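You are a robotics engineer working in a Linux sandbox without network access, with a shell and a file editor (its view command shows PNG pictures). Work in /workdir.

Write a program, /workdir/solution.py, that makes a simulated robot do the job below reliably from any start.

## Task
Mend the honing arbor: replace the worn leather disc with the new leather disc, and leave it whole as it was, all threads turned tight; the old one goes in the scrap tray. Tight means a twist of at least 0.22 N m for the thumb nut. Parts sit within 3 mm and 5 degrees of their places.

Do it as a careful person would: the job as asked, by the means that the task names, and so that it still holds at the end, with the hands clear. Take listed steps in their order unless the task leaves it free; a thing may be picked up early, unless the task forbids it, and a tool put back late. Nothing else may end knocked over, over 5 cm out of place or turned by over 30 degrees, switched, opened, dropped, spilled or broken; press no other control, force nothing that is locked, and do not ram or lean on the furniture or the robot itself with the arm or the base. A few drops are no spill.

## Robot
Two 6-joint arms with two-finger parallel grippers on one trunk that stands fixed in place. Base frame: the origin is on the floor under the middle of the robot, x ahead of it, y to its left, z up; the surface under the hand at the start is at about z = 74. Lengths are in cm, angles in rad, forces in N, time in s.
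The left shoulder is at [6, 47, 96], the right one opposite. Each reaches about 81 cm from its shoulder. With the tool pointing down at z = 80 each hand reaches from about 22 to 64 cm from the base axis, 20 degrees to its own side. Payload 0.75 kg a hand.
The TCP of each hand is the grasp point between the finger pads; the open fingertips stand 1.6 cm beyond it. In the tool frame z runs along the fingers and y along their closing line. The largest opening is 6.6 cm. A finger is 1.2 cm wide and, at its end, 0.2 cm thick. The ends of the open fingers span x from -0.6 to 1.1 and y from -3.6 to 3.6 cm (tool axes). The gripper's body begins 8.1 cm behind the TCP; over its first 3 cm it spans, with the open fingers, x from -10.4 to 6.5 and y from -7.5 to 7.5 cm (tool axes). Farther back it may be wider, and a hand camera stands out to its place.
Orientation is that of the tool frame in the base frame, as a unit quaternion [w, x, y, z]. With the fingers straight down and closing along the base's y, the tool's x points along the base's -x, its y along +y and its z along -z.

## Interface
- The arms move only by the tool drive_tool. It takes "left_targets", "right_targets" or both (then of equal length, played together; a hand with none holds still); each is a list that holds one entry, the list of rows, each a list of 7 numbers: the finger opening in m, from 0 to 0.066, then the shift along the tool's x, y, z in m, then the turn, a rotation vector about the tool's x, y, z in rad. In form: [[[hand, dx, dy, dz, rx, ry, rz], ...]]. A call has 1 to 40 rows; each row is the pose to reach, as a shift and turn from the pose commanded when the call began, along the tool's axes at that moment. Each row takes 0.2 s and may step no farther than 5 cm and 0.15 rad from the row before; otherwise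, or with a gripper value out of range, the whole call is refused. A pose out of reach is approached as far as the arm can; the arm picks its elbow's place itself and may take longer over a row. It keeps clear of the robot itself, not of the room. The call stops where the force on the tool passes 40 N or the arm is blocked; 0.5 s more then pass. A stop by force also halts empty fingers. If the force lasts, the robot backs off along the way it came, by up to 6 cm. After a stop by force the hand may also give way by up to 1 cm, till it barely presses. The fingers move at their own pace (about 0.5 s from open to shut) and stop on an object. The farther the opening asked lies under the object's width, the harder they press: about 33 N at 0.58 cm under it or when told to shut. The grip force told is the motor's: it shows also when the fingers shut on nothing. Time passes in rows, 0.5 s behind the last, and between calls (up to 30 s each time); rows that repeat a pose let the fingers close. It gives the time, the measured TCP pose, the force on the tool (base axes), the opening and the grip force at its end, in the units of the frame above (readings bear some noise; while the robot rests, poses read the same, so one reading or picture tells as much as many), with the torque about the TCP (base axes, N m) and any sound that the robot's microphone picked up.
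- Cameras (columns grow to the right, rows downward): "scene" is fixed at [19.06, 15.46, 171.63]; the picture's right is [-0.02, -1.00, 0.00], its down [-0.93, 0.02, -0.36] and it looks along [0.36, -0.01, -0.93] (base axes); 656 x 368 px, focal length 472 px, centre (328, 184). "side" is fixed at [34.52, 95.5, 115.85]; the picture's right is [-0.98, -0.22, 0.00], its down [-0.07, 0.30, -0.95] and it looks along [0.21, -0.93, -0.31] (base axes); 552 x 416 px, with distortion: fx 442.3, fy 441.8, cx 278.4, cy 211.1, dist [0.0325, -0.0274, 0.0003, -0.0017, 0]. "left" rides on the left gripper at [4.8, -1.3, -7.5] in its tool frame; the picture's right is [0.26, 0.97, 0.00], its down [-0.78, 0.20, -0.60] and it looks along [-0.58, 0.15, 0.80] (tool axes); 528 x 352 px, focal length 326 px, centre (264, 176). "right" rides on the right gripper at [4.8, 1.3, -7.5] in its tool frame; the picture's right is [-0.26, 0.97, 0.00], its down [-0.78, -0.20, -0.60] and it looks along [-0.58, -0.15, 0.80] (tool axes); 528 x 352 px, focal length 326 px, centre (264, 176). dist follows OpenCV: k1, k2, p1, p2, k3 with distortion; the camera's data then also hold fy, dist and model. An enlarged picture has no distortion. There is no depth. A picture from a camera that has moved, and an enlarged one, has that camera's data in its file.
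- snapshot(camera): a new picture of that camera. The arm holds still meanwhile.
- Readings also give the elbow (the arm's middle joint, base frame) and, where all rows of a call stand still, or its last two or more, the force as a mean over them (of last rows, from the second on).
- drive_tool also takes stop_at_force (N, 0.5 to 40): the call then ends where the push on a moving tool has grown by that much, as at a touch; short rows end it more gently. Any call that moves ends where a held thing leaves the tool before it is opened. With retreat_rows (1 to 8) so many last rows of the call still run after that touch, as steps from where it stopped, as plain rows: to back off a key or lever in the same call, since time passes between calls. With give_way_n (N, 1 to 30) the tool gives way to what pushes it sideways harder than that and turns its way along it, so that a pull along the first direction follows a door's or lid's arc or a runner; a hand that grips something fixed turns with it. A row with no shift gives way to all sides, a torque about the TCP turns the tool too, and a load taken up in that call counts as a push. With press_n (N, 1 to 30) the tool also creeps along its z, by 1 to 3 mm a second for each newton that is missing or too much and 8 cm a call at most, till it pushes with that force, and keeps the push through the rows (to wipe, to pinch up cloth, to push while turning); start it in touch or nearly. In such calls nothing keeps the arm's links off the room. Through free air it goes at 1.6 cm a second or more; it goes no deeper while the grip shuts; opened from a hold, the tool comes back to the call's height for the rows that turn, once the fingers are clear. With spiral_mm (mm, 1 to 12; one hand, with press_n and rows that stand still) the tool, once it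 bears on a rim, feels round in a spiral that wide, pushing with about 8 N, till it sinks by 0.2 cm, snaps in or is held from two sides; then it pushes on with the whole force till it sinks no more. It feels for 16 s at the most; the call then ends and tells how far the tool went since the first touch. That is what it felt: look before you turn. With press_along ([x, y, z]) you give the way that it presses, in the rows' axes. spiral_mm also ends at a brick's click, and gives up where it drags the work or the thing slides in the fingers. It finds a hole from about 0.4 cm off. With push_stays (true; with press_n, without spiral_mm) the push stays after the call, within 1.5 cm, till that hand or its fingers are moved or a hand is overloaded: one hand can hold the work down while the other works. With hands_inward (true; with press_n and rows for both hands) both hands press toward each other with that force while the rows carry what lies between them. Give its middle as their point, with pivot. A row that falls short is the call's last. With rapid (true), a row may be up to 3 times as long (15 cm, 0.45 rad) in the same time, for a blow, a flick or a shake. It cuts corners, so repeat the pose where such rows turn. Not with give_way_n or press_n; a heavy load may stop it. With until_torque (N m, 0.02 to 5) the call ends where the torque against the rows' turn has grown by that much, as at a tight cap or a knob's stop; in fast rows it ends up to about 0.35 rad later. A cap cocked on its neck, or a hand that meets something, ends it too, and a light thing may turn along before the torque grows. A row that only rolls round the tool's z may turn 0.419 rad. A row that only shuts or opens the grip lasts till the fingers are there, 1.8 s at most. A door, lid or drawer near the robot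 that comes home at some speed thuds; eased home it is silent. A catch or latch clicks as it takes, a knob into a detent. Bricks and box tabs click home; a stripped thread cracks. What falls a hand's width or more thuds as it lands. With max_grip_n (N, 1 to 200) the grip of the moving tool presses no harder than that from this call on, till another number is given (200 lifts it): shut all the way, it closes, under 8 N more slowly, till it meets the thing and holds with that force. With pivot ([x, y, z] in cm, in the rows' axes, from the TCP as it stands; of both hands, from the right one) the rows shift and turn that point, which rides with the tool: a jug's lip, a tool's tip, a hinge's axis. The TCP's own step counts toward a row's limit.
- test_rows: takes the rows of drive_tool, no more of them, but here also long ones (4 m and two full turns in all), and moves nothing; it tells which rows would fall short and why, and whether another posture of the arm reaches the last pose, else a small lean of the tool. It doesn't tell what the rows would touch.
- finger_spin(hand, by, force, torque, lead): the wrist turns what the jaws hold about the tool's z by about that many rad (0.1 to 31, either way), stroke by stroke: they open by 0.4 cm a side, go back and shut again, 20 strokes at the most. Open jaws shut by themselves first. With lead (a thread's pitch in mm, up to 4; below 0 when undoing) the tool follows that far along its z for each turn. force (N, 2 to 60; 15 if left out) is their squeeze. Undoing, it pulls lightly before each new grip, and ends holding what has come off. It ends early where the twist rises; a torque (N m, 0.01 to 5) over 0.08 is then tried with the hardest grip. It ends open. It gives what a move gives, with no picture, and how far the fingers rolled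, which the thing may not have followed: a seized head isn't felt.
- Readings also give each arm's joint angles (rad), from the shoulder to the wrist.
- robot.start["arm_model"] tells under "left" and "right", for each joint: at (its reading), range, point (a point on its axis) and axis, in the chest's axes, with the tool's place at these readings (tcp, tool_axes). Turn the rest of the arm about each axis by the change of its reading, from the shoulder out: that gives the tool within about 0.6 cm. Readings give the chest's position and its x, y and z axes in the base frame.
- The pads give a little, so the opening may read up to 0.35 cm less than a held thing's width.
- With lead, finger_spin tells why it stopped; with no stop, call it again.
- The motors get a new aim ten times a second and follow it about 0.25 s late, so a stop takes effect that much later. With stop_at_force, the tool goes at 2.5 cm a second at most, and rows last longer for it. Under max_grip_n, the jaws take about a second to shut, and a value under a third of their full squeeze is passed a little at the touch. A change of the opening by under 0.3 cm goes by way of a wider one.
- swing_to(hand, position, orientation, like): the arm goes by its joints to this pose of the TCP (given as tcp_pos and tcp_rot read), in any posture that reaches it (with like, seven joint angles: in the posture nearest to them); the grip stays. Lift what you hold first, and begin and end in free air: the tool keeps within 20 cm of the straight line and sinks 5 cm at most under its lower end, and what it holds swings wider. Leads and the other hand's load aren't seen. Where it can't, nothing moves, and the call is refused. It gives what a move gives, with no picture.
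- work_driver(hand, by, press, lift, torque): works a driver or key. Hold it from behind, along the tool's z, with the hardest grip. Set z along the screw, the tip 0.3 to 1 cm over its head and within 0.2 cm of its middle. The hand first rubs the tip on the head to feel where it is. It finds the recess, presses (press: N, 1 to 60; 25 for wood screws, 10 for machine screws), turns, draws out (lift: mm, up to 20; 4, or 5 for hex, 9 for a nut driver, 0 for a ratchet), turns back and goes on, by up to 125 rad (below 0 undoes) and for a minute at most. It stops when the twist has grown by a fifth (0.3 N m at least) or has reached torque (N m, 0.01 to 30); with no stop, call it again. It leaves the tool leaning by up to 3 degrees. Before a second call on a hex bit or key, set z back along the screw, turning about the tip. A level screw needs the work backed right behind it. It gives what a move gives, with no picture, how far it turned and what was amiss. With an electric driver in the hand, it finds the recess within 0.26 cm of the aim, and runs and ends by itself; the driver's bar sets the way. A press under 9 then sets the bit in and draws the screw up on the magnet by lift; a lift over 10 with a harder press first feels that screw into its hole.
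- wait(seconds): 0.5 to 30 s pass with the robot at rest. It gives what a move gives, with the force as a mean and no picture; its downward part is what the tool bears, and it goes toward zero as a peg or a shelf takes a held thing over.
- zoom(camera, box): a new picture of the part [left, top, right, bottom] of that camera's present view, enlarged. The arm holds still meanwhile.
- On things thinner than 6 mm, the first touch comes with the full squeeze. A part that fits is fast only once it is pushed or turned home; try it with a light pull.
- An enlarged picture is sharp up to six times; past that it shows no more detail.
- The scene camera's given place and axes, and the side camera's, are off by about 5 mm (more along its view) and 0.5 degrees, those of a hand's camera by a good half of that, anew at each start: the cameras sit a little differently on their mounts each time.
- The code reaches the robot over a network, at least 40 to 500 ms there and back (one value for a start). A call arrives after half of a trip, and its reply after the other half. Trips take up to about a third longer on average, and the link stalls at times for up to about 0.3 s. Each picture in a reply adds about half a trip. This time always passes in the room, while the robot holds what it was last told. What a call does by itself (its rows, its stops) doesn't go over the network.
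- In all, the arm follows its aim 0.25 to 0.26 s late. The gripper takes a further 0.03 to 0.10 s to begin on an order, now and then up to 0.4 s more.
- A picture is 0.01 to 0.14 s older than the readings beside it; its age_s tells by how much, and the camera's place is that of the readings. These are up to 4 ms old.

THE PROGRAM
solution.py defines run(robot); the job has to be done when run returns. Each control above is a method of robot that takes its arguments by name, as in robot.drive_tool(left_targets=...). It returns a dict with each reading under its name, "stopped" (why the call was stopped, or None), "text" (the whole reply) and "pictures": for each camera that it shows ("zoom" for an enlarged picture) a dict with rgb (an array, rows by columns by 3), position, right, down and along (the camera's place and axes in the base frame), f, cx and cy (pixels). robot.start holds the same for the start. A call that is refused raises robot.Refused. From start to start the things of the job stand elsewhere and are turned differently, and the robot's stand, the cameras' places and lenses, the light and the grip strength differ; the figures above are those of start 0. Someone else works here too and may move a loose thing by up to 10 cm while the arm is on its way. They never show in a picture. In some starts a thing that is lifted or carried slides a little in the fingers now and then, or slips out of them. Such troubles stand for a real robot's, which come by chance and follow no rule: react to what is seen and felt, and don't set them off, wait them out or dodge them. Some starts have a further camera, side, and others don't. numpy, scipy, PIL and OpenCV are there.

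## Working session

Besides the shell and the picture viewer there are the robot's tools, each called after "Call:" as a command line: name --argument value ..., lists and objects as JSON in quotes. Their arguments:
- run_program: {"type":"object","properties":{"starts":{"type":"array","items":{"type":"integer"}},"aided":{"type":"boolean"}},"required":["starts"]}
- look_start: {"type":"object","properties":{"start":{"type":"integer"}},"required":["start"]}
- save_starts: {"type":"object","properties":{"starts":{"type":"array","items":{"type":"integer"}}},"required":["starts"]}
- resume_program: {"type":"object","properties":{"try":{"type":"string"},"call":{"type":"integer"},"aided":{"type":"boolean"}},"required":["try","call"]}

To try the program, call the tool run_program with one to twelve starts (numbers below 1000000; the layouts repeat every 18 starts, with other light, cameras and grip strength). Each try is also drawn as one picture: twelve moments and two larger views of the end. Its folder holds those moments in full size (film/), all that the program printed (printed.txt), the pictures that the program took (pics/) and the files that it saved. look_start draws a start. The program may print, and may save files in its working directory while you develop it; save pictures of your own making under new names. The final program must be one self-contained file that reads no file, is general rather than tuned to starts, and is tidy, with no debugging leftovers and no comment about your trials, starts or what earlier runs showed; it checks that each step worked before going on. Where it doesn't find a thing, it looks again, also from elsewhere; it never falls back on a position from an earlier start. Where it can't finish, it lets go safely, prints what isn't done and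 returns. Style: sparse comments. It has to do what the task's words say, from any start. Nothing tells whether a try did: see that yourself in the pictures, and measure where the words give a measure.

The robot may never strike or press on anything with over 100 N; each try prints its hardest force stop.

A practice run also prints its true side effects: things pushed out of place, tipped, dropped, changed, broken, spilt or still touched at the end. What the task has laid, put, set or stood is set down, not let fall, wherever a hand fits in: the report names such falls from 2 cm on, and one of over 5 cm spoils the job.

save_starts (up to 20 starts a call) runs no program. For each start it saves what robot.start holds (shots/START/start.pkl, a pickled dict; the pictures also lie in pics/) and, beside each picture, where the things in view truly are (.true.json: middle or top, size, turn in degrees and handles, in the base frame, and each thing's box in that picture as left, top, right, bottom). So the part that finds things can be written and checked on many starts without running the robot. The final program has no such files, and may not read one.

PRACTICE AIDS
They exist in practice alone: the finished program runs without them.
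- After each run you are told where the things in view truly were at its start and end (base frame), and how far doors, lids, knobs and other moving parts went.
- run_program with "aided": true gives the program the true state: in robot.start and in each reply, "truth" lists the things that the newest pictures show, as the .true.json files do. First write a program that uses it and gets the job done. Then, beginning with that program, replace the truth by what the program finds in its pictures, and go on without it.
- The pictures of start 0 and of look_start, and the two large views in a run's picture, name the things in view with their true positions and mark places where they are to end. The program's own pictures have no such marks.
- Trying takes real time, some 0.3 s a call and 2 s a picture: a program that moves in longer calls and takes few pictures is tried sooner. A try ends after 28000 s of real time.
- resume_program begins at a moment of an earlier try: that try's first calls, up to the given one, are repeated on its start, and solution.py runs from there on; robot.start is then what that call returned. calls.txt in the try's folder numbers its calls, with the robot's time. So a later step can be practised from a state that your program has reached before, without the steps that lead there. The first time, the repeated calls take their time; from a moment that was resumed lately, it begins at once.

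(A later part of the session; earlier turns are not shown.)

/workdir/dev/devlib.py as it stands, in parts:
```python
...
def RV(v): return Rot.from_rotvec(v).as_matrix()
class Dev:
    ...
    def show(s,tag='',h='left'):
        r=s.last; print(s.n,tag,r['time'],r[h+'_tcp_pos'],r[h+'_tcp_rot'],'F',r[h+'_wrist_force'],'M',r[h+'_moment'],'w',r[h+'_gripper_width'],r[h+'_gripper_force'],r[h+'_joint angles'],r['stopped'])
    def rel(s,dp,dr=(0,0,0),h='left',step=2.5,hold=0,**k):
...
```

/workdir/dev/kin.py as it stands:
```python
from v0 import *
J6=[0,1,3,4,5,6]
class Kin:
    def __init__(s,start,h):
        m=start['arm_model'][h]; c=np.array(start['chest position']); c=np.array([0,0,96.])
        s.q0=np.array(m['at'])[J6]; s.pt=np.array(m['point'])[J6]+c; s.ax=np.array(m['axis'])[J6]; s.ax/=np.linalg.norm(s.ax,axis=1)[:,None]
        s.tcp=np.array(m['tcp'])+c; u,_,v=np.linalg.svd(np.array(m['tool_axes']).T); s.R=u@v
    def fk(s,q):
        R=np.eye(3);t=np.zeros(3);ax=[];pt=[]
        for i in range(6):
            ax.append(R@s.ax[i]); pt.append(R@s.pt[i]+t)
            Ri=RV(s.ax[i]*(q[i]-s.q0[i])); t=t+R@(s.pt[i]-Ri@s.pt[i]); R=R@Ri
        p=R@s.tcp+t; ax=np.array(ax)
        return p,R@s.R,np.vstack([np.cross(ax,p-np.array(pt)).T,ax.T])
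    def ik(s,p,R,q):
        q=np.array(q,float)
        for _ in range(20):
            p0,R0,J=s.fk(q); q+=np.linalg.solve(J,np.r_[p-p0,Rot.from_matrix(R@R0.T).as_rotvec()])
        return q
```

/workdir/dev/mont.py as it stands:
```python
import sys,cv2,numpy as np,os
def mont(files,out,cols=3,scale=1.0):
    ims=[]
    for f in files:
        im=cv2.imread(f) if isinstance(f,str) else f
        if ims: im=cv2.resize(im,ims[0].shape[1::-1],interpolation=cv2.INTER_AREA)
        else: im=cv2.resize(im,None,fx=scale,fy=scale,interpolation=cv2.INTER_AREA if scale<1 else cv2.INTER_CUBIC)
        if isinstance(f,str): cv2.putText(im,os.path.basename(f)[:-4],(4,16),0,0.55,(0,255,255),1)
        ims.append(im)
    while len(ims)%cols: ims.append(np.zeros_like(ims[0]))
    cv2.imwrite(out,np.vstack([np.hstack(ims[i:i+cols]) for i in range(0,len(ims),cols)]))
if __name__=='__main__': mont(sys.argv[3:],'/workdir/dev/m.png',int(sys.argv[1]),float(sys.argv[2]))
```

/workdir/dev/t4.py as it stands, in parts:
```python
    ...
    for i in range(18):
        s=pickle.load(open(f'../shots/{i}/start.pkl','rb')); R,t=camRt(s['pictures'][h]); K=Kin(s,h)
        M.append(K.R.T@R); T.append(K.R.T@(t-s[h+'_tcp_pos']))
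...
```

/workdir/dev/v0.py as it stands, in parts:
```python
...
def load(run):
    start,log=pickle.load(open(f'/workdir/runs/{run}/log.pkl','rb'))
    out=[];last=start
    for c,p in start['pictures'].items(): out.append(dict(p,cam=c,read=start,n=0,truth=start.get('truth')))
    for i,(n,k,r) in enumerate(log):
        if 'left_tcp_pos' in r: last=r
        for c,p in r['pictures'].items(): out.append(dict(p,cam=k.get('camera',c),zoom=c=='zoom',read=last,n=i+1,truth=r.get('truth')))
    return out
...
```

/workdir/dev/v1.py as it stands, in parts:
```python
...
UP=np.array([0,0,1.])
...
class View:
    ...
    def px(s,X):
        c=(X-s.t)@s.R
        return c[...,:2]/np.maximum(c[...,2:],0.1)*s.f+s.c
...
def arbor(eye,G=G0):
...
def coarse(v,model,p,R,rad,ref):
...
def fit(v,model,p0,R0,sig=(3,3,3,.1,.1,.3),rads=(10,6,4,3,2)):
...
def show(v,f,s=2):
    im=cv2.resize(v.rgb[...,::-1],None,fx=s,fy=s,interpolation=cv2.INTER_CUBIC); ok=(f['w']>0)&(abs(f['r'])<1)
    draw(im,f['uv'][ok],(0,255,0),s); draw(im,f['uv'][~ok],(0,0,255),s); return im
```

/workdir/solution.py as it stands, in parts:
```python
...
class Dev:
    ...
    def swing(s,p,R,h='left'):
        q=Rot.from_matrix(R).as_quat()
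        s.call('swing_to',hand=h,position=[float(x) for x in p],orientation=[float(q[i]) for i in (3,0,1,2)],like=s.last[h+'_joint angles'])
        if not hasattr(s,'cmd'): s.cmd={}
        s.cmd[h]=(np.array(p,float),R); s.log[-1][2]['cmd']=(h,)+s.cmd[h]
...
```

View /workdir/dev/m.png

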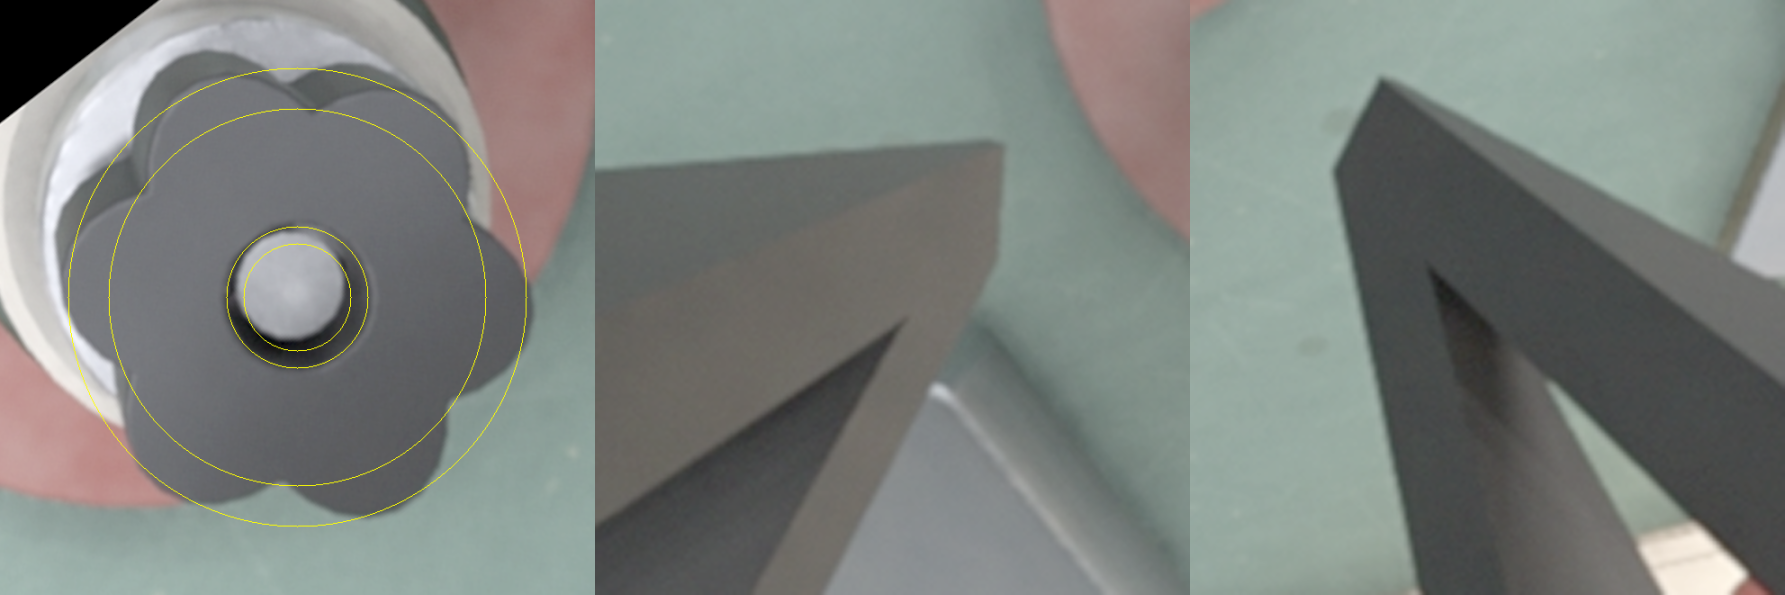

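```bash
cd /workdir/dev; cat > t5.py <<'E'
from v1 import *
from mont import mont
np.set_printoptions(suppress=True,linewidth=200,precision=3)
def mount(h):
    s=1 if h=='left' else -1
    R=RV([0,0,-s*.2588])@RV([0,-.6394,0])@RV([0,0,np.pi/2])
    return R,np.array([4.82,-s*1.275,-7.49])
print(mount('left')[0].T)
def fingers(w,S):
    x1,y0,a,c,th=S; X=[];T=[];g=[]
    for s in(-1,1):
        for nm,p,d,t in (('A',[-x1,0,1.6],[-a,0,-1],np.linspace(.15,1.8,14)),('B',[0,0,1.6],[1,0,0],np.linspace(-.36,.36,10)),('C',[x1,th,1.6],[a,c,-1],np.linspace(.15,1.8,14))):
            X.append((np.array(p)+t[:,None]*np.array(d)+[0,w/2+y0,0])*[1,s,1]); T.append(np.tile(np.array(d)*[1,s,1],(len(t),1))); g+=[nm+str(s)]*len(t)
    return np.vstack(X),np.vstack(T).astype(float),np.array(g)
D=[]
for i in range(18):
    s=pickle.load(open(f'../shots/{i}/start.pkl','rb'))
    for h in('left','right'): D.append(((i,h),s['pictures'][h],s[h+'_gripper_width']))
for i in (1,4,7,15):
    for p in load(f'006_start{i}'):
        if p['n'] in (2,6,9,28,30,32): D.append(((i,'left'),p,p['read']['left_gripper_width']))
V=[]
for key,p,w in D:
    v=View(p); v.R,v.t=mount(key[1]); V.append(v)
S=np.array([.48,0,.27,.25,.15]); keys=sorted(set(d[0] for d in D))
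for it in range(3):
    F=[]
    for (key,p,w),v in zip(D,V):
        m=lambda e:fingers(w,S)
        a,sc=coarse(v,m,np.zeros(3),np.eye(3),35,UP*1.6)
        F.append(fit(v,m,a,np.eye(3),sig=(.4,.4,.4,.005,.005,.005),rads=(16,12,8,5,3,2)))
    def res(x):
        o=[]
        for (key,p,w),v,f in zip(D,V,F):
            if len(f['X'])!=76: continue
            y=x[5+6*keys.index(key):][:6]; X=fingers(w,x[:5])[0]
            o.append(((v.px((X-v.t)@RV(y[3:]).T+v.t+y[:3])-f['goal'])*f['n']).sum(1)*f['w'])
        y=x[5:].reshape(-1,6); o.append((y/[.3,.3,.3,.005,.005,.005]).ravel()*.3)
        return np.concatenate(o)
    x0=np.r_[S,np.concatenate([np.r_[F[[d[0] for d in D].index(k)]['p'],0,0,0] for k in keys])]
    r=least_squares(res,x0,loss='soft_l1',f_scale=.5,max_nfev=15,x_scale='jac'); S=r.x[:5]; y=r.x[5:].reshape(-1,6)
    print(S,np.median(abs(r.fun)),y.mean(0),y.std(0),np.sort([f['score'] for f in F])[:8])
for (key,p,w),f in zip(D,F):
    if key in[(1,'left'),(4,'left'),(0,'left'),(7,'left'),(15,'left')]: print(key,w,f['p'],f['score'])
print(abs(y).max(0))
mont([show(v,f) for v,f in list(zip(V,F))[-4:]],'m.png',2,.7)
E
time python3 t5.py
```

```text
[[ 0.256  0.967  0.   ]
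 [-0.776  0.205 -0.597]
 [-0.577  0.153  0.802]]
[0.504 0.014 0.206 0.388 0.073] 0.12985089057827187 [ 0.388  0.024  0.246 -0.    -0.009 -0.   ] [0.206 0.187 0.28  0.013 0.004 0.006] [0.539 0.618 0.645 0.658 0.671 0.697 0.697 0.711]
[ 0.527  0.028  0.187  0.427 -0.012] 0.15851446856776924 [ 0.396  0.016  0.299 -0.001 -0.011 -0.001] [0.214 0.263 0.283 0.023 0.004 0.008] [0.5   0.513 0.592 0.697 0.776 0.803 0.803 0.803]
[ 0.53   0.027  0.186  0.439 -0.042] 0.15895986582129557 [ 0.423  0.02   0.262  0.001 -0.012 -0.   ] [0.217 0.27  0.271 0.024 0.004 0.009] [0.474 0.579 0.671 0.789 0.803 0.816 0.816 0.842]
(0, 'left') 6.6 [0.354 0.328 0.071] 0.9210526315789473
(1, 'left') 6.61 [ 0.564 -0.324  0.14 ] 1.0
(4, 'left') 6.61 [0.322 0.015 0.191] 0.9342105263157895
(7, 'left') 6.62 [-0.162  0.021  0.444] 0.9342105263157895
(15, 'left') 6.61 [ 0.336 -0.148 -0.267] 0.9736842105263158
(1, 'left') 6.61 [ 0.563 -0.324  0.144] 1.0
(1, 'left') 6.61 [ 0.562 -0.323  0.147] 1.0
(1, 'left') 6.61 [ 0.563 -0.323  0.147] 1.0
(1, 'left') 5.01 [ 0.56  -0.314  0.173] 0.9078947368421053
(1, 'left') 3.99 [ 0.574 -0.317  0.149] 0.8947368421052632
(1, 'left') 3.0 [ 0.538 -0.301  0.258] 0.7894736842105263
(4, 'left') 6.61 [0.322 0.017 0.192] 0.9473684210526315
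(4, 'left') 6.61 [0.323 0.015 0.194] 0.9473684210526315
(4, 'left') 6.61 [0.321 0.017 0.195] 0.9342105263157895
(4, 'left') 5.0 [0.329 0.018 0.2  ] 0.8552631578947368
(4, 'left') 4.0 [0.328 0.021 0.214] 0.8421052631578947
(4, 'left') 3.01 [0.295 0.039 0.315] 0.8026315789473685
(7, 'left') 6.62 [-0.159  0.021  0.441] 0.9078947368421053
(7, 'left') 6.62 [-0.161  0.02   0.446] 0.9473684210526315
(7, 'left') 6.62 [-0.162  0.022  0.45 ] 0.9342105263157895
(7, 'left') 5.03 [-0.175  0.03   0.51 ] 0.9078947368421053
(7, 'left') 4.02 [-0.175  0.031  0.514] 0.8947368421052632
(7, 'left') 3.01 [-0.184  0.037  0.556] 0.8157894736842105
(15, 'left') 6.61 [ 0.338 -0.148 -0.267] 0.9868421052631579
(15, 'left') 6.61 [ 0.338 -0.148 -0.263] 0.9605263157894737
(15, 'left') 6.61 [ 0.337 -0.147 -0.259] 0.9736842105263158
(15, 'left') 5.01 [ 0.328 -0.139 -0.21 ] 0.868421052631579
(15, 'left') 4.01 [ 0.328 -0.131 -0.203] 0.8947368421052632
(15, 'left') 3.0 [ 0.326 -0.131 -0.182] 0.8421052631578947
[0.812 0.474 0.796 0.046 0.019 0.02 ]
real	1m8.909s
user	1m14.383s
sys	0m1.356s
```

```bash
cd /workdir/dev; cat > t6.py <<'E'
exec(open('t5.py').read().split("S=np.array([.48")[0])
def fingers(w,S):
    X=[];T=[];g=[]
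    for s in(-1,1):
        x0,x1,y0,a0,a1,c,z=S[:7] if s<0 else S[7:]
        for nm,p,d,t in (('A',[x0,0,z],[-a0,0,-1],np.linspace(.15,2.2,14)),('B',[.25,0,z],[1,0,0],np.linspace(-.36,.36,10)),('C',[x1,.08,z],[a1,c,-1],np.linspace(.15,1.8,14))):
            X.append((np.array(p)+t[:,None]*np.array(d)+[0,w/2+y0,0])*[1,s,1]); T.append(np.tile(np.array(d)*[1,s,1],(len(t),1))); g+=[nm+str(s)]*len(t)
    return np.vstack(X),np.vstack(T).astype(float),np.array(g)
S0=np.array([-.25,.75,0,.25,.25,.3,1.7]*2); S=S0.copy(); SS=np.array([.02,.02,.05,.1,.1,.1,.1]*2)
for it in range(4):
    F=[]
    for (key,p,w),v in zip(D,V):
        m=lambda e:fingers(w,S)
        a,sc=coarse(v,m,np.zeros(3),np.eye(3),35,UP*1.6)
        F.append(fit(v,m,a,np.eye(3),sig=(.4,.4,.4,.005,.005,.005),rads=(16,12,8,5,3,2)))
    def res(x):
        o=[]
        for (key,p,w),v,f in zip(D,V,F):
            y=x[14+6*keys.index(key):][:6]; X=fingers(w,x[:14])[0]
            o.append(((v.px((X-v.t)@RV(y[3:]).T+v.t+y[:3])-f['goal'])*f['n']).sum(1)*f['w'])
        y=x[14:].reshape(-1,6); o.append((y/[.25,.25,.25,.005,.005,.005]).ravel()*.5); o.append((x[:14]-S0)/SS*.5); o.append((x[:7]-x[7:14])/.01)
        return np.concatenate(o)
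    x0=np.r_[S,np.concatenate([np.r_[F[[d[0] for d in D].index(k)]['p'],0,0,0] for k in keys])]
    for _ in range(3):
        r=res(x0); J=np.zeros((len(r),len(x0)))
        for j in range(14): e=np.zeros(len(x0)); e[j]=1e-5; J[:,j]=(res(x0+e)-r)/1e-5
        own=np.r_[np.repeat([keys.index(d[0]) for d in D],76),np.repeat(np.arange(len(keys)),6)]
        for j in range(6):
            e=np.zeros(len(x0)); e[14+j::6]=1e-5; d=(res(x0+e)-r)/1e-5; J[np.arange(len(own)),14+6*own+j]=d[:len(own)]
        W=1/(1+(r/.7)**2); W[76*len(D):]=1
        x0-=np.linalg.solve(J.T@(J*W[:,None]),J.T@(W*r))
    S=x0[:14]; y=x0[14:].reshape(-1,6)
    print(S,np.median(abs(r)),'\n  ',y.mean(0),y.std(0),np.sort([f['score'] for f in F])[:8])
for (key,p,w),f in zip(D,F):
    if key in[(1,'left'),(7,'left')] or f['score']<.85: print(key,w,f['p'],f['score'])
print(abs(y).max(0)); print(np.median(r[:76*36].reshape(-1,76),0))
E
time python3 t6.py
```

```text
[[ 0.256  0.967  0.   ]
 [-0.776  0.205 -0.597]
 [-0.577  0.153  0.802]]Traceback (most recent call last):
  File "/workdir/dev/t6.py", line 23, in <module>
    x0=np.r_[S,np.concatenate([np.r_[F[[d[0] for d in D].index(k)]['p'],0,0,0] for k in keys])]
                                                                                        ^^^^
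NameError: name 'keys' is not defined. Did you mean: 'key'?

real	0m7.633s
user	0m6.327s
sys	0m1.368s
```

```bash
cd /workdir/dev; sed -i '1a keys=sorted(set(d[0] for d in D))' t6.py; time python3 t6.py
```

```text
[[ 0.256  0.967  0.   ]
 [-0.776  0.205 -0.597]
 [-0.577  0.153  0.802]]
[-0.247  0.762  0.011  0.2    0.217  0.387  1.734 -0.25   0.76   0.011  0.198  0.219  0.384  1.733] 0.11481242580281756 
   [ 0.067  0.017  0.011  0.     0.    -0.001] [0.206 0.178 0.286 0.005 0.002 0.003] [0.513 0.618 0.645 0.684 0.697 0.697 0.711 0.711]
[-0.249  0.767  0.022  0.183  0.225  0.353  1.733 -0.253  0.766  0.022  0.185  0.226  0.35   1.738] 0.139349083565234 
   [ 0.06   0.028  0.012  0.     0.    -0.   ] [0.216 0.2   0.266 0.01  0.003 0.003] [0.539 0.579 0.737 0.763 0.776 0.776 0.789 0.803]
[-0.252  0.77   0.027  0.174  0.232  0.329  1.734 -0.253  0.77   0.027  0.178  0.234  0.327  1.743] 0.15399737087581195 
   [0.054 0.025 0.014 0.    0.    0.   ] [0.217 0.214 0.256 0.012 0.003 0.003] [0.605 0.632 0.776 0.776 0.789 0.803 0.829 0.842]
[-0.254  0.771  0.03   0.171  0.235  0.319  1.741 -0.254  0.771  0.03   0.175  0.237  0.317  1.751] 0.1604600162591264 
   [0.049 0.024 0.017 0.    0.    0.   ] [0.217 0.217 0.258 0.013 0.003 0.003] [0.592 0.605 0.711 0.75  0.776 0.776 0.789 0.842]
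(1, 'left') 6.61 [ 0.278 -0.324 -0.002] 1.0
(1, 'right') 6.59 [ 0.256  0.303 -0.025] 0.5921052631578947
(7, 'left') 6.62 [-0.444  0.021  0.302] 0.9210526315789473
(9, 'right') 6.59 [ 0.24  -0.205 -0.198] 0.8421052631578947
(12, 'left') 6.59 [-0.263  0.209  0.174] 0.7763157894736842
(13, 'left') 6.61 [ 0.182  0.424 -0.14 ] 0.6052631578947368
(1, 'left') 6.61 [ 0.278 -0.324  0.   ] 1.0
(1, 'left') 6.61 [ 0.278 -0.323  0.003] 1.0
(1, 'left') 6.61 [ 0.277 -0.323  0.004] 1.0
(1, 'left') 5.01 [ 0.276 -0.312  0.025] 0.8947368421052632
(1, 'left') 3.99 [ 0.287 -0.318  0.004] 0.868421052631579
(1, 'left') 3.0 [ 0.251 -0.304  0.105] 0.7763157894736842
(4, 'left') 3.01 [0.007 0.034 0.158] 0.7894736842105263
(7, 'left') 6.62 [-0.441  0.021  0.3  ] 0.9210526315789473
(7, 'left') 6.62 [-0.443  0.02   0.303] 0.9342105263157895
(7, 'left') 6.62 [-0.443  0.022  0.306] 0.9473684210526315
(7, 'left') 5.03 [-0.457  0.03   0.362] 0.8947368421052632
(7, 'left') 4.02 [-0.457  0.029  0.363] 0.8947368421052632
(7, 'left') 3.01 [-0.427  0.008  0.294] 0.7105263157894737
(15, 'left') 3.0 [ 0.032 -0.13  -0.333] 0.75
[0.51  0.426 0.569 0.018 0.01  0.01 ]
[-0.008 -0.003  0.018 -0.015  0.006 -0.014  0.006 -0.073  0.011 -0.033 -0.129 -0.053 -0.083 -0.263 -0.002  0.024  0.013 -0.005 -0.009 -0.019 -0.036 -0.06  -0.08  -0.101 -0.089 -0.01   0.    -0.012
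  0.044  0.006  0.051  0.044  0.005  0.026  0.016  0.03   0.024  0.036  0.096  0.056  0.014 -0.036 -0.01  -0.058 -0.013 -0.045 -0.077  0.053 -0.005 -0.056  0.065  0.048 -0.035 -0.038 -0.048 -0.064
 -0.039 -0.    -0.006 -0.011  0.006 -0.011  0.052 -0.009  0.026 -0.001  0.022  0.053 -0.014 -0.02   0.008  0.03   0.071  0.073 -0.012  0.009]
real	0m25.979s
user	0m25.721s
sys	0m1.210s
```

```bash
cd /workdir/dev; sed -i 's/x0,x1,y0,a0,a1,c,z=S\[:7\] if s<0 else S\[7:\]/x0,x1,y0,a0,b,c,z=S[:7] if s<0 else S[7:]; a1=a0/; s/\[-a0,0,-1\]/[-a0,b,-1]/; s/-.25,.75,0,.25,.25,.3,1.7/-.25,.75,0,.25,.085,.3,1.7/' t6.py; time python3 t6.py | head -40
```

```text
[[ 0.256  0.967  0.   ]
 [-0.776  0.205 -0.597]
 [-0.577  0.153  0.802]]
[-0.268  0.777  0.019  0.232  0.053  0.357  1.687 -0.267  0.772  0.019  0.234  0.049  0.352  1.688] 0.12403451695736649 
   [ 0.041  0.009 -0.005  0.     0.004 -0.001] [0.217 0.186 0.262 0.005 0.003 0.004] [0.553 0.566 0.566 0.618 0.632 0.671 0.684 0.684]
[-0.267  0.774  0.023  0.245  0.051  0.321  1.703 -0.267  0.767  0.023  0.245  0.048  0.314  1.702] 0.13229929358519177 
   [ 0.022  0.013  0.     0.     0.005 -0.001] [0.225 0.172 0.271 0.007 0.003 0.003] [0.605 0.724 0.908 0.921 0.934 0.934 0.947 0.947]
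[-0.267  0.773  0.023  0.245  0.051  0.322  1.71  -0.267  0.767  0.023  0.245  0.048  0.315  1.709] 0.13160115974387382 
   [ 0.018  0.015  0.003  0.     0.005 -0.001] [0.22  0.175 0.261 0.007 0.003 0.003] [0.447 0.632 0.908 0.934 0.947 0.961 0.961 0.961]
[-0.267  0.773  0.023  0.245  0.051  0.321  1.71  -0.267  0.767  0.023  0.246  0.048  0.314  1.709] 0.13545172863683413 
   [ 0.018  0.015  0.003  0.     0.005 -0.001] [0.219 0.173 0.261 0.007 0.003 0.003] [0.487 0.632 0.895 0.934 0.947 0.961 0.961 0.961]
(1, 'left') 6.61 [ 0.271 -0.314  0.019] 1.0
(1, 'right') 6.59 [ 0.268  0.272 -0.005] 0.4868421052631579
(7, 'left') 6.62 [-0.448  0.023  0.321] 1.0
(13, 'left') 6.61 [ 0.159  0.44  -0.085] 0.631578947368421
(1, 'left') 6.61 [ 0.271 -0.314  0.022] 1.0
(1, 'left') 6.61 [ 0.27  -0.313  0.024] 1.0
(1, 'left') 6.61 [ 0.271 -0.313  0.024] 1.0
(1, 'left') 5.01 [ 0.271 -0.316  0.043] 1.0
(1, 'left') 3.99 [ 0.287 -0.319  0.008] 1.0
(1, 'left') 3.0 [ 0.258 -0.306  0.105] 0.9605263157894737
(7, 'left') 6.62 [-0.446  0.025  0.32 ] 0.9868421052631579
(7, 'left') 6.62 [-0.446  0.025  0.323] 0.9868421052631579
(7, 'left') 6.62 [-0.448  0.026  0.327] 1.0
(7, 'left') 5.03 [-0.462  0.028  0.381] 1.0
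(7, 'left') 4.02 [-0.459  0.027  0.377] 0.9868421052631579
(7, 'left') 3.01 [-0.462  0.031  0.402] 0.9473684210526315
[0.48  0.345 0.557 0.013 0.013 0.009]
[ 0.12   0.242  0.093  0.151  0.072  0.08   0.012  0.027 -0.025 -0.075 -0.103 -0.131 -0.162 -0.111  0.     0.02  -0.007 -0.005  0.     0.     0.001  0.003 -0.049  0.008  0.033  0.052  0.043  0.015
  0.021  0.018  0.015  0.009 -0.062 -0.067 -0.098 -0.092 -0.145 -0.119 -0.054  0.016 -0.011 -0.043 -0.011 -0.013  0.006  0.05   0.06   0.086  0.061  0.057  0.025  0.142 -0.032 -0.019 -0.036  0.01
  0.007  0.019  0.061  0.031  0.075  0.08  -0.023 -0.067 -0.036 -0.038 -0.043  0.006 -0.038 -0.016  0.006 -0.003  0.065  0.099  0.062  0.05 ]
real	0m25.513s
user	0m25.412s
sys	0m1.320s
```

```bash
cd /workdir; mkdir -p src; cat > src/a_geom.py <<'E'
"""Replace the worn leather disc of the honing arbor. Lengths are in cm, angles in rad."""
from dataclasses import dataclass

import cv2
import numpy as np

UP = np.array([0.0, 0.0, 1.0])
DOWN = np.diag([-1.0, 1.0, -1.0])
TABLE = 74.0
OPEN = 6.6
TIP = np.array([0.25, 0.0, 1.71])
FOOT_RADIUS = 7.5
SPINDLE_TOP = 14.9
BORE = 0.52
LOBE = 2 * np.pi / 7
PITCH = 0.15


@dataclass(frozen=True)
class Part:
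    name: str
    radius: float
    height: float
    seat: float
    chamfer: float = 0.12
    core: float = 0.0


REEDED = Part("reeded disc", 2.9, 1.8, 5.2, 0.3)
WORN = Part("worn leather disc", 2.8, 2.0, 8.6, core=1.58)
NEW = Part("new leather disc", 2.8, 2.0, 8.6, core=1.58)
FELT = Part("felt disc", 2.4, 1.8, 10.6)
FLANGE = Part("flange", 1.9, 1.1, 12.4, 0.08)
NUT = Part("thumb nut", 1.7, 1.8, 13.5, 0.05)


class Trouble(Exception):
    """A step did not work."""


@dataclass
class Pose:
    p: np.ndarray
    R: np.ndarray
    score: float = 0.0

    def __matmul__(self, other):
        return Pose(self.p + self.R @ other.p, self.R @ other.R)

    def inverse(self):
        return Pose(-self.R.T @ self.p, self.R.T)

    def apply(self, points):
        return points @ self.R.T + self.p

    def shifted(self, by):
        return Pose(self.p + by, self.R)

    @property
    def axis(self):
        return self.R[:, 2]


def upright(p, yaw=0.0):
    return Pose(np.array(p, float), rotation(UP * yaw))


def norm(v):
    return np.linalg.norm(v, axis=-1)


def unit(v):
    return v / np.maximum(norm(v), 1e-9)[..., None]


def rotation(vector):
    return cv2.Rodrigues(np.array(vector, float))[0]


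def rotation_vector(R):
    w = np.array([R[2, 1] - R[1, 2], R[0, 2] - R[2, 0], R[1, 0] - R[0, 1]]) / 2
    return unit(w) * np.arctan2(norm(w), (np.trace(R) - 1) / 2)


def angle(a, b):
    return np.arctan2(norm(np.cross(a, b)), a @ b)


def aligning(a, b):
    """The least rotation that takes direction a to direction b."""
    return rotation(unit(np.cross(a, b)) * angle(a, b))


def heading(v):
    return np.arctan2(v[1], v[0])


def wrap(a, period=2 * np.pi):
    return (a + period / 2) % period - period / 2


def circle(n):
    a = np.linspace(0, 2 * np.pi, n, endpoint=False)
    return np.c_[np.cos(a), np.sin(a), np.zeros(n)]


E
cat > src/b_models.py <<'E'
# ---- Outlines. A model maps the eye's place to the visible edge points and their tangents.

def ring(radius, z, n, eye=None, side=0):
    out = circle(n)
    if side:
        out = out[side * (out @ eye - radius) > 0]
    return out * radius + UP * z, np.cross(UP, out)


def lobes(z, eye, side, span):
    a = (np.arange(7)[:, None] * LOBE + np.linspace(-span, span, 11) * LOBE).ravel()

    def at(a):
        r = 1.4 + 0.3 * np.abs(np.cos(3.5 * a))
        return np.c_[r * np.cos(a), r * np.sin(a), np.full(len(a), z)]

    points, tangents = at(a), unit(at(a + 1e-3) - at(a))
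    facing = side * np.sum((eye - points) * np.cross(tangents, UP), axis=1) > 0
    facing &= side * (unit(points * [1, 1, 0]) @ unit(eye * [1, 1, 0])) > -0.1
    return points[facing], tangents[facing]


def unhidden(edges, eye, cylinders):
    points, tangents = (np.concatenate(a) for a in zip(*edges))
    rays, seen = eye - points, np.ones(len(points), bool)
    nearest = -np.sum(points[:, :2] * rays[:, :2], axis=1) / np.sum(rays[:, :2] ** 2, axis=1)
    for radius, low, high in cylinders:
        enter = np.maximum((low - points[:, 2]) / rays[:, 2], 0)
        leave = (high - points[:, 2]) / rays[:, 2]
        closest = points + np.clip(nearest, enter, leave)[:, None] * rays
        seen &= (leave <= enter) | (norm(closest[:, :2]) > radius - 0.02)
    return points[seen], tangents[seen]


def part_edges(part, eye, z=0.0):
    top = z + part.height
    edges = [ring(BORE, top, 24)]
    if part is NUT:
        return edges + [lobes(top - part.chamfer, eye, -1, 0.42), lobes(z + 0.6, eye, 1, 0.3)]
    if part.core:
        edges.append(ring(part.core, top, 40))
    return edges + [ring(part.radius, top - part.chamfer, 80, eye, -1),
                    ring(part.radius, z + part.chamfer, 80, eye, 1)]


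def part_model(part):
    return lambda eye: unhidden(part_edges(part, eye), eye, [])


def arbor_model(stack):
    def model(eye):
        edges = [ring(FOOT_RADIUS - 0.05, 1.4, 140, eye, -1), ring(FOOT_RADIUS, 0.15, 140, eye, 1)]
        solids = [(REEDED.radius, REEDED.seat, REEDED.seat + REEDED.height), (0.5, 0, SPINDLE_TOP)]
        for part in stack:
            edges += part_edges(part, eye, part.seat)
            solids.append((part.radius, part.seat, part.seat + part.height - part.chamfer))
        if not stack:
            edges += part_edges(REEDED, eye, REEDED.seat)[1:] + [ring(1.2, WORN.seat - 0.05, 40, eye, -1)]
        if NUT not in stack:
            edges.append(ring(0.39, SPINDLE_TOP, 24))
        return unhidden(edges, eye, solids)
    return model


def finger_lines(width, side):
    """Start, direction and length of the three edges that outline a fingertip."""
    flip, y = np.array([1, side, 1]), width / 2 + 0.02
    return [(flip * [-0.267, y, TIP[2]], flip * [-0.245, 0.05, -1], 2.3),
            (flip * [-0.267, y, TIP[2]], flip * [1.0, 0, 0], 1.04),
            (flip * [0.77, y + 0.08, TIP[2]], flip * [0.245, 0.32, -1], 2.0)]


def finger_model(width):
    edges = [(start + np.linspace(0.15, length - 0.15, 12)[:, None] * way, np.tile(way, (12, 1)))
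             for side in (-1, 1) for start, way, length in finger_lines(width, side)]
    return lambda eye: unhidden(edges, eye, [])


def tray_model(eye):
    edges = []
    for out, half, length in (([1, 0, 0], 8.0, 5.0), ([0, 1, 0], 6.5, 6.5)):
        for out in (np.array(out, float), -np.array(out, float)):
            along = np.cross(UP, out)
            edges.append((out * (half - 0.1) + UP * 3.5 + np.linspace(-length, length, 20)[:, None] * along,
                          np.tile(along, (20, 1))))
    return unhidden(edges, eye, [])


E
cat > src/c_view.py <<'E'
# ---- Pictures

class View:
    def __init__(self, picture):
        u, _, v = np.linalg.svd(np.column_stack([picture[k] for k in ("right", "down", "along")]))
        self.camera = Pose(np.array(picture["position"], float), u @ v)
        self.f, self.centre = picture["f"], np.array([picture["cx"], picture["cy"]]) - 0.5
        self.rgb = np.asarray(picture["rgb"], np.float32) / 255
        lab = cv2.cvtColor(self.rgb, cv2.COLOR_RGB2Lab) * np.float32([1, 1.5, 1.5])
        self.lab = cv2.GaussianBlur(lab, (0, 0), 0.8)
        self.size = np.array(lab.shape[1::-1])
        self.clear = np.zeros(lab.shape[:2], np.uint8)
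        self.clear[3:-3, 3:-3] = 1
        self._edges = None

    def pixels(self, points):
        local = (points - self.camera.p) @ self.camera.R
        return local[..., :2] / np.maximum(local[..., 2:], 0.1) * self.f + self.centre

    def cells(self, uv):
        uv = np.clip(np.round(uv), 0, self.size - 1).astype(int)
        return uv[..., 1], uv[..., 0]

    def shows(self, uv):
        return self.clear[self.cells(uv)] > 0

    def cover(self, points):
        """Leave out the part of the picture behind the hull of these points."""
        hull = cv2.convexHull(np.round(self.pixels(points)).astype(np.int32))
        cv2.fillConvexPoly(self.clear, hull, 0)
        cv2.polylines(self.clear, [hull], True, 0, 7)

    def edges(self):
        """Edge strength from 0 to 1, for eight directions of the edge's normal."""
        if self._edges is None:
            gx, gy = (cv2.Sobel(self.lab, cv2.CV_32F, i, 1 - i, scale=1 / 8) for i in (1, 0))
            xx, xy, yy = (np.einsum("ijk,ijk->ij", a, b) for a, b in ((gx, gx), (gx, gy), (gy, gy)))
            maps = []
            for c, s, _ in circle(16)[:8].tolist():
                across = np.abs(c * c * xx + 2 * c * s * xy + s * s * yy)
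                strength = np.clip((np.sqrt(across) - 1.5 * np.sqrt(np.abs(xx + yy - across))) / 3, 0, 1)
                maps.append(cv2.GaussianBlur(cv2.dilate(strength, np.ones((3, 3))), (0, 0), 1.5))
            self._edges = np.where(self.clear, maps, np.float32(0.2))
        return self._edges

    def outline(self, model, pose):
        points, tangents = model(pose.inverse().apply(self.camera.p))
        uv = self.pixels(pose.apply(points))
        along = unit(self.pixels(pose.apply(points + 0.01 * tangents)) - uv)
        return points, uv, along[:, ::-1] * [1, -1]

    def slide(self, model, pose, reach):
        """Shift the pose across the line of sight, by up to reach, to where its outline fits best."""
        points, uv, normals = self.outline(model, pose)
        depth = np.median((pose.apply(points) - self.camera.p) @ self.camera.axis)
        r = int(np.clip(reach * self.f / max(depth, 1), 2, 70))
        maps = np.pad(self.edges(), ((0, 0), (r, r), (r, r)), constant_values=0.2)
        total = np.zeros((2 * r + 1, 2 * r + 1), np.float32)
        inside = np.all((uv >= 0) & (uv < self.size), axis=1)
        for k, row, col in zip(direction_bins(normals[inside]), *self.cells(uv[inside])):
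            total += maps[k, row:row + 2 * r + 1, col:col + 2 * r + 1]
        best = np.array(np.unravel_index(total.argmax(), total.shape))[::-1] - r
        return pose.shifted(self.camera.R[:, :2] @ best * depth / self.f)

    def nearest_edges(self, uv, normals, reach):
        steps = np.arange(-reach - 1, reach + 1.1, 0.5)
        at = (uv[:, None] + steps[:, None] * normals[:, None]).astype(np.float32)
        profile = cv2.remap(self.lab, at[..., 0], at[..., 1], cv2.INTER_CUBIC, borderMode=cv2.BORDER_REPLICATE)
        slope = norm(profile[:, 2:] - profile[:, :-2])
        a, b, c, steps = slope[:, :-2], slope[:, 1:-1], slope[:, 2:], steps[2:-2]
        merit = np.where((b >= a) & (b > c), np.sqrt(b) * np.exp(-(steps / reach) ** 2), 0)
        best = np.arange(len(uv)), merit.argmax(axis=1)
        a, b, c, found = a[best], b[best], c[best], merit[best] > 0
        offset = np.where(found, steps[best[1]] + 0.25 * (a - c) / np.minimum(a - 2 * b + c, -1e-6), 0)
        return uv + offset[:, None] * normals, found * np.clip((b - 0.7) / 2, 0, 1)

    def fit(self, model, guess, spread, reaches=(10, 6, 4, 3, 2)):
        """Pull the outline onto the picture's edges. spread: how far the guess may be off, in shift and turn."""
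        spread, x = np.array(spread, float), np.zeros(6)

        def posed(x):
            return Pose(guess.p + x[:3], rotation(x[3:]) @ guess.R)

        def misfit(x):
            return np.sum((self.pixels(posed(x).apply(points)) - goals) * normals, axis=1)

        for reach in reaches:
            outline = self.outline(model, posed(x))
            points, uv, normals = (a[self.shows(outline[1])] for a in outline)
            if len(points) < 20:
                return Pose(guess.p, guess.R)
            goals, contrast = self.nearest_edges(uv, normals, reach)
            for _ in range(3):
                error = misfit(x)
                jacobian = np.column_stack([(misfit(x + 1e-4 * e) - error) / 1e-4 for e in np.eye(6)])
                weighted = jacobian.T * contrast / (1 + (error / (0.3 * reach)) ** 2) ** 2 / (0.5 * reach) ** 2
                x -= np.linalg.solve(weighted @ jacobian + np.diag(spread ** -2), weighted @ error + x / spread ** 2)
        result = posed(x)
        result.score = np.mean(np.minimum(3 * contrast, 1) * (np.abs(misfit(x)) < 1.2))
        return result


def direction_bins(normals):
    return np.round(np.arctan2(normals[..., 1], normals[..., 0]) * 8 / np.pi).astype(int) % 8


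def best(poses):
    return max(poses, key=lambda pose: pose.score)


E
cat > src/d_arm.py <<'E'
# ---- Arms

class Arm:
    JOINTS = [0, 1, 3, 4, 5, 6]
    STRETCH = 59.6
    SLACK = np.array([0.3, 1.5, 0.6, 0.6, 0.6, 2.0]) / 1000

    def __init__(self, robot, name):
        self.robot, self.name = robot, name
        start = robot.start
        model, chest = start["arm_model"][name], np.array(start["chest position"])
        self.zero, self.limits, self.axes, self.points = (
            np.array(model[key])[self.JOINTS] for key in ("at", "range", "axis", "point"))
        self.points += chest
        self.axes = unit(self.axes)
        self.shoulder = self.points[1]
        u, _, v = np.linalg.svd(np.array(model["tool_axes"]).T)
        self.home = Pose(np.array(start[name + "_tcp_pos"]), u @ v)
        self.hand_length = norm(self.points[4] - self.home.p)
        self.skew = np.eye(3)
        self.opening, self.held = OPEN, None
        self.take_in(start)

        # A joint comes to rest behind its aim; lags holds by how much, going down and going up.
        self.lags = np.array([[-2, -44, -11, -2, -2, -4], [2, -8, -1, 2, 2, 4]]) / 1000
        self.aim = self.q + np.array([0, -9, -4, 0, 0, 0]) / 1000
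        self.aim_known = np.ones(6, bool)

        side = 1 if name == "left" else -1
        self.given_mount = Pose(np.array([4.82, -1.275 * side, -7.49]),
                                rotation(UP * -0.2588 * side) @ rotation([0, -0.6394, 0]) @ rotation(UP * np.pi / 2))
        self.mount = Pose(self.given_mount.p, self.given_mount.R)
        self.camera_bias = self.home.p - (View(start["pictures"][name]).camera @ self.given_mount.inverse()).p

    def take_in(self, reply):
        self.position = np.array(reply[self.name + "_tcp_pos"])
        self.width = reply[self.name + "_gripper_width"]
        self.moment = np.array(reply[self.name + "_moment"])
        q = np.array(reply[self.name + "_joint angles"])[self.JOINTS]
        pose, jacobian = self.forward(q)
        j = jacobian[:3]
        self.q = q + j.T @ np.linalg.solve(j @ j.T + 10 * np.eye(3), self.position - pose.p)

    def forward(self, q):
        link, axes, points = upright([0, 0, 0]), [], []
        for axis, point, turn in zip(self.axes, self.points, q - self.zero):
            axes.append(link.R @ axis)
            points.append(link.apply(point))
            R = rotation(axis * turn)
            link = link @ Pose(point - R @ point, R)
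        tool = link @ self.home
        return tool, np.vstack([np.cross(axes, tool.p - np.array(points)).T, np.array(axes).T])

    def joints_for(self, pose, q):
        R = self.skew_at(pose.p).T @ pose.R
        for _ in range(30):
            now, jacobian = self.forward(q)
            error = np.r_[pose.p - now.p, rotation_vector(R @ now.R.T)]
            if norm(error) < 1e-4:
                break
            step = np.linalg.lstsq(jacobian, error, rcond=1e-6)[0]
            q = q + step * min(1, 0.3 / np.abs(step).max())
            q[2] = max(q[2], 0.27)
        if norm(error[:3]) > 1 or np.any(q < self.limits[:, 0]) or np.any(q > self.limits[:, 1]):
            raise Trouble(f"a pose is out of the {self.name} arm's reach")
        return q

    def skew_at(self, p):
        """Turns the tool's axes as they are read into the true ones."""
        swivel = rotation(UP * heading(p - self.shoulder))
        return swivel @ self.skew @ swivel.T

    def correct_skew(self, R):
        swivel = rotation(UP * heading(self.position - self.shoulder))
        self.skew = swivel.T @ R @ swivel @ self.skew

    @property
    def pose(self):
        return Pose(self.position, self.skew_at(self.position) @ self.forward(self.q)[0].R)

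    def reaches(self, pose, spare=0.0):
        wrist = pose.p - self.hand_length * (self.skew_at(pose.p).T @ pose.axis)
        return norm(wrist - self.shoulder) < self.STRETCH - spare

    def over(self, p, lean=0.0, yaw=0.0, axis=UP):
        """The tool pointing down an axis, its camera toward the shoulder, leaning about the closing line."""
        R = aligning(UP, axis) @ rotation(UP * (heading(p - self.shoulder) + yaw))
        return Pose(np.array(p, float), R @ rotation([0, -lean, 0]) @ DOWN)

    def lean_for(self, p, least=0.0, yaw=0.0, axis=UP):
        for lean in np.arange(least, 0.8, 0.01):
            if self.reaches(self.over(p, lean, yaw, axis)):
                return lean
        return np.inf

    def drive(self, rows, **options):
        rows = [[self.opening / 100 if len(row) == 6 else row[0] / 100, *(np.array(row[-6:-3]) / 100), *row[-3:]]
                for row in rows]
        targets = {self.name + "_targets": [[[float(x) for x in row] for row in rows]]}
        reply = self.robot.drive_tool(**targets, **options)
        self.take_in(reply)
        return reply["stopped"]

    def load(self, q):
        """How the lag of each joint grows with the arm's outreach."""
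        outreach = (np.sin(q[1] + 0.2) + np.sin(q[1] + q[2])) / 1.7
        return np.array([1, outreach, 1, 1, 1, 1])

    def lose_aim(self):
        self.aim = self.q + self.lags.mean(axis=0) * self.load(self.q)
        self.aim_known[:] = False

    def move(self, *poses, speed=18.0, rest=0, free=True):
        """Go through the poses in straight lines, leading each joint by its lag."""
        path, last = [], self.pose
        for pose in poses:
            turn = rotation_vector(pose.R @ last.R.T)
            n = int(max(norm(pose.p - last.p) / (0.2 * speed), norm(turn) / 0.1)) + 1
            path += [Pose(last.p + (pose.p - last.p) * s, rotation(turn * s) @ last.R) for s in np.arange(1, n + 1) / n]
            last = pose
        q, reached, aims, way = self.q, self.q, [self.aim], np.zeros(6)
        for pose in path:
            q = self.joints_for(pose, q)
            moves = np.abs(q - reached) > np.where((q - reached) * way > 0, 0, self.SLACK)
            way = np.where(moves, np.sign(q - reached), way)
            reached = np.where(moves, q, reached)
            aim = np.where(moves, q + np.where(way > 0, self.lags[1], self.lags[0]) * self.load(q), aims[-1])
            step = self.forward(aims[-1])[0].inverse() @ self.forward(aim)[0]
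            n = int(max(norm(step.p) / 4.7, norm(rotation_vector(step.R)) / 0.14)) + 1
            aims += list(np.linspace(aims[-1], aim, n + 1)[1:])
        aims = aims[1:] + aims[-1:] * rest
        for first in range(0, len(aims), 40):
            batch, origin = aims[first:first + 40], self.forward(self.aim)[0].inverse()
            steps = [origin @ self.forward(aim)[0] for aim in batch]
            stopped = self.drive([[*step.p, *rotation_vector(step.R)] for step in steps])
            self.aim = batch[-1].copy()
            if stopped:
                self.lose_aim()
                raise Trouble(f"the {self.name} arm was stopped: {stopped}")
        if free and rest >= 3:
            self.learn_lags(way)

    def learn_lags(self, way):
        load = self.load(self.q)
        for i in np.flatnonzero(way):
            side = int(way[i] > 0)
            if self.aim_known[i]:
                self.lags[side, i] = (self.aim[i] - self.q[i]) / load[i]
            else:
                self.aim[i], self.aim_known[i] = self.q[i] + self.lags[side, i] * load[i], True

    def settle(self, pose, across=0.06, height=0.15):
        for _ in range(5):
            error = self.position - pose.p
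            if norm(error[:2]) < across and abs(error[2]) < height:
                break
            self.move(pose if abs(error[2]) > height / 2 else pose.shifted(UP * error[2]), speed=2, rest=3)

    def grip(self, opening, **options):
        self.opening = opening
        return self.drive([[0.0] * 6] * 2, **options)

    def view(self, picture=None):
        """A picture of the hand's camera, placed where the camera truly is."""
        view = View(picture or self.robot.snapshot(camera=self.name)["pictures"][self.name])
        tool = (view.camera @ self.given_mount.inverse()).shifted(self.camera_bias)
        view.tool = Pose(tool.p, self.skew_at(tool.p) @ tool.R)
        if self.mount.score < 0.95 and self.width > OPEN - 0.2:
            self.find_mount(view)
        view.camera = view.tool @ self.mount
        for side in (-1, 1):
            lines = finger_lines(self.width, side)[::2]
            view.cover(view.tool.apply(np.array([start + s * way for start, way, _ in lines for s in (0, 7)])))
        return view

    def find_mount(self, view):
        view.camera, fingers = self.given_mount, finger_model(self.width)
        guess = view.slide(fingers, upright([0, 0, 0]), 1.0)
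        seen = view.fit(fingers, guess, [0.4] * 3 + [0.005] * 3, (16, 12, 8, 5, 3, 2))
        if seen.score > max(self.mount.score, 0.7):
            self.mount = seen.inverse() @ self.given_mount
            self.mount.score = seen.score


E
cat > dev/wrap.py <<'E'


import pickle as _pickle, time as _time, traceback as _tb
class _Log:
    def __init__(s, robot):
        s._r = robot; s.start = robot.start; s.Refused = robot.Refused; s.log = []; s.truth = {}; s.notes = []; s.t = 0; s._upd(robot.start)
    def _upd(s, r):
        for t in r.get('truth', []):
            if 'centre' in t: s.truth[t['name']] = t
        s.t = r.get('time', s.t)
    def __getattr__(s, name):
        def call(**k):
            r = getattr(s._r, name)(**k); s._upd(r); s.log.append((name, k, r))
            if r['stopped']: note('STOP', name, r['stopped'])
            return r
        return call
_L = None
def note(*a):
    print(f'[{len(_L.log)} {_L.t:.0f}s]', *a)
def tr(*names):
    note('truth', [(n, _L.truth[n]['centre'], _L.truth[n]['yaw'], _L.truth[n]['tilt']) for n in names if n in _L.truth])
def ps(p): return f'{np.round(p.p,2)} tilt {np.round(np.degrees(p.axis[:2]),1)} yaw {np.degrees(heading(p.R[:,0])):.0f} s {p.score:.2f}'
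_move, _view, _fit = Arm.move, Arm.view, View.fit
def _m(self, *poses, **k):
    q0 = self.q.copy()
    try: return _move(self, *poses, **k)
    finally: _L.notes.append(('move', len(_L.log), self.name, q0, self.q.copy(), self.aim.copy(), poses[-1].p, self.position, k))
def _v(self, picture=None):
    v = _view(self, picture); v.n = len(_L.log) if picture is None else 0
    _L.notes.append(('view', v.n, self.name, v.camera.p, v.camera.R, v.tool.p, v.tool.R, self.width)); return v
def _f(self, model, guess, *a, **k):
    r = _fit(self, model, guess, *a, **k)
    if hasattr(self, 'n'):
        uv = self.outline(model, r)[1]; _L.notes.append(('fit', self.n, r.p, r.R, r.score, uv[self.shows(uv)].astype(np.float32), model.__qualname__.split('.')[0]))
    return r
Arm.move, Arm.view, View.fit = _m, _v, _f
_run = run
def run(robot):
    global _L
    _L = _Log(robot); t0 = _time.time(); np.set_printoptions(suppress=True, precision=3, linewidth=200)
    try: _run(_L)
    except Exception: print(_tb.format_exc()[-1200:])
    finally:
        _pickle.dump((robot.start, _L.log), open('log.pkl', 'wb')); _pickle.dump(_L.notes, open('notes.pkl', 'wb'))
        print('real', round(_time.time() - t0), 'cpu', round(_time.process_time()))
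E
cat > dev/e4.py <<'E'
def see_arbor(arm, guess, stack, reach=3):
    v = arm.view(); m = arbor_model(stack)
    g = v.slide(m, guess, reach)
    a = best(v.fit(m, Pose(g.p, g.R @ rotation(UP*k*LOBE/3)), [2,2,2,.08,.08,.3], (16,12,8,6,4,3,2)) for k in range(3))
    note('arbor', ps(a), 'top', a.apply(UP*15.3).round(2), 'mount', arm.mount.score); return a, v
def roll(arm, by, step=0.41, pre=(), post=(), **o):
    n = int(abs(by)/step)+1
    rows = [[w,0,0,0,0,0,0] for w in pre]
    if pre: arm.opening = pre[-1]
    rows += [[arm.opening,0,0,0,0,0,by*i/n] for i in range(1,n+1)] + [[w,0,0,0,0,0,by] for w in post]
    st = arm.drive(rows, **o)
    if post: arm.opening = post[-1]
    arm.aim[5] = arm.q[5]
    return st
def run(robot):
    L = Arm(robot, 'left'); L.view(robot.start['pictures']['left'])
    A = upright(np.r_[robot.truth['arbor foot']['centre'][:2], 74]); stack=[WORN,FELT,FLANGE,NUT]
    u = unit((A.p-L.shoulder)*[1,1,0])
    p = A.p - 9*u + UP*22
    L.move(L.over(p, L.lean_for(p)), rest=3)
    for i in range(2):
        A, v = see_arbor(L, A, stack)
        c = aligning(A.axis, UP); L.correct_skew(c); A = Pose(v.tool.p + c@(A.p-v.tool.p), c@A.R)
        p = A.p + UP*18.5; lean = L.lean_for(p)
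        if i == 0: L.move(L.over(p, lean), rest=3); L.settle(L.over(p,lean), .2, .4)
    p = A.p + UP*15.7; lean = L.lean_for(p); note('lean', lean, 'skew', np.degrees(rotation_vector(L.skew)))
    o = L.forward(L.aim)[0]; 
    yaw = wrap(heading(A.R[:,0]) - heading(u) - np.pi/2, LOBE/2)
    G = L.over(p, lean); G = Pose(G.p, G.R@rotation(-UP*yaw))
    L.opening = 4.8
    L.move(G, speed=4, rest=3); L.settle(G); note('at nut', L.position-G.p)
    roll(L, 2.69-(0 if 1 else 0), post=[4.8]); L.grip(0); note('width', L.width, L.position-G.p); L.view()
    for k in range(8):
        roll(L, -6*LOBE); note('w', L.width, L.position-G.p, L.moment); tr('thumb nut','arbor foot')
        if k < 7:
            roll(L, 6*LOBE, pre=[4.6], post=[4.6])
            if k in (2,5): L.settle(Pose(G.p+UP*.13*(k+1), L.pose.R))
            L.grip(0); note('  w', L.width)
    L.view()
    z0 = L.pose
    roll(L, 3*LOBE, pre=[4.6], post=[4.6]); L.view(); tr('thumb nut'); L.grip(0); z0 = L.pose
    L.move(z0.shifted(UP*1.2), speed=2, rest=3); note('lift', L.position-z0.p, L.width); tr('thumb nut')
    v = L.view(); m = part_model(NUT); g = upright(A.p+UP*15.6)
    f = best(v.fit(m, v.slide(m, upright(g.p, k*LOBE/4), .6), [.4,.4,.4,.1,.1,.3]) for k in range(4)); note('nut', ps(f), 'rel arbor', f.p-A.p)
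    T = L.pose.shifted((A.p-f.p)*[1,1,0]); L.settle(T)
    L.move(T.shifted(-UP*1.5), speed=1, rest=3, free=False); note('down', L.position-z0.p); tr('thumb nut')
    roll(L, 3*LOBE, until_torque=.2); tr('thumb nut')
    for k in range(9):
        roll(L, -6*LOBE, pre=[4.6], post=[4.6])
        if k in (1,4): L.settle(Pose(G.p+UP*(.6 if k==1 else .1), L.pose.R))
        L.grip(0); q = L.q[5]
        st = roll(L, 6*LOBE, until_torque=.2); note('w', L.width, L.position-G.p, L.moment, L.q[5]-q); tr('thumb nut','arbor foot')
        if st: print(robot.log[-1][2]['text']); break
    for i in range(2):
        L.take_in(robot.wait(seconds=.5)); note(L.q, L.moment, L.position-G.p)
    L.grip(4.6); note(L.q, L.moment, L.position-G.p); tr('thumb nut')
    L.view()
E
cat src/[a-d]*.py dev/e4.py dev/wrap.py > solution.py
```

```text
(no output)
```

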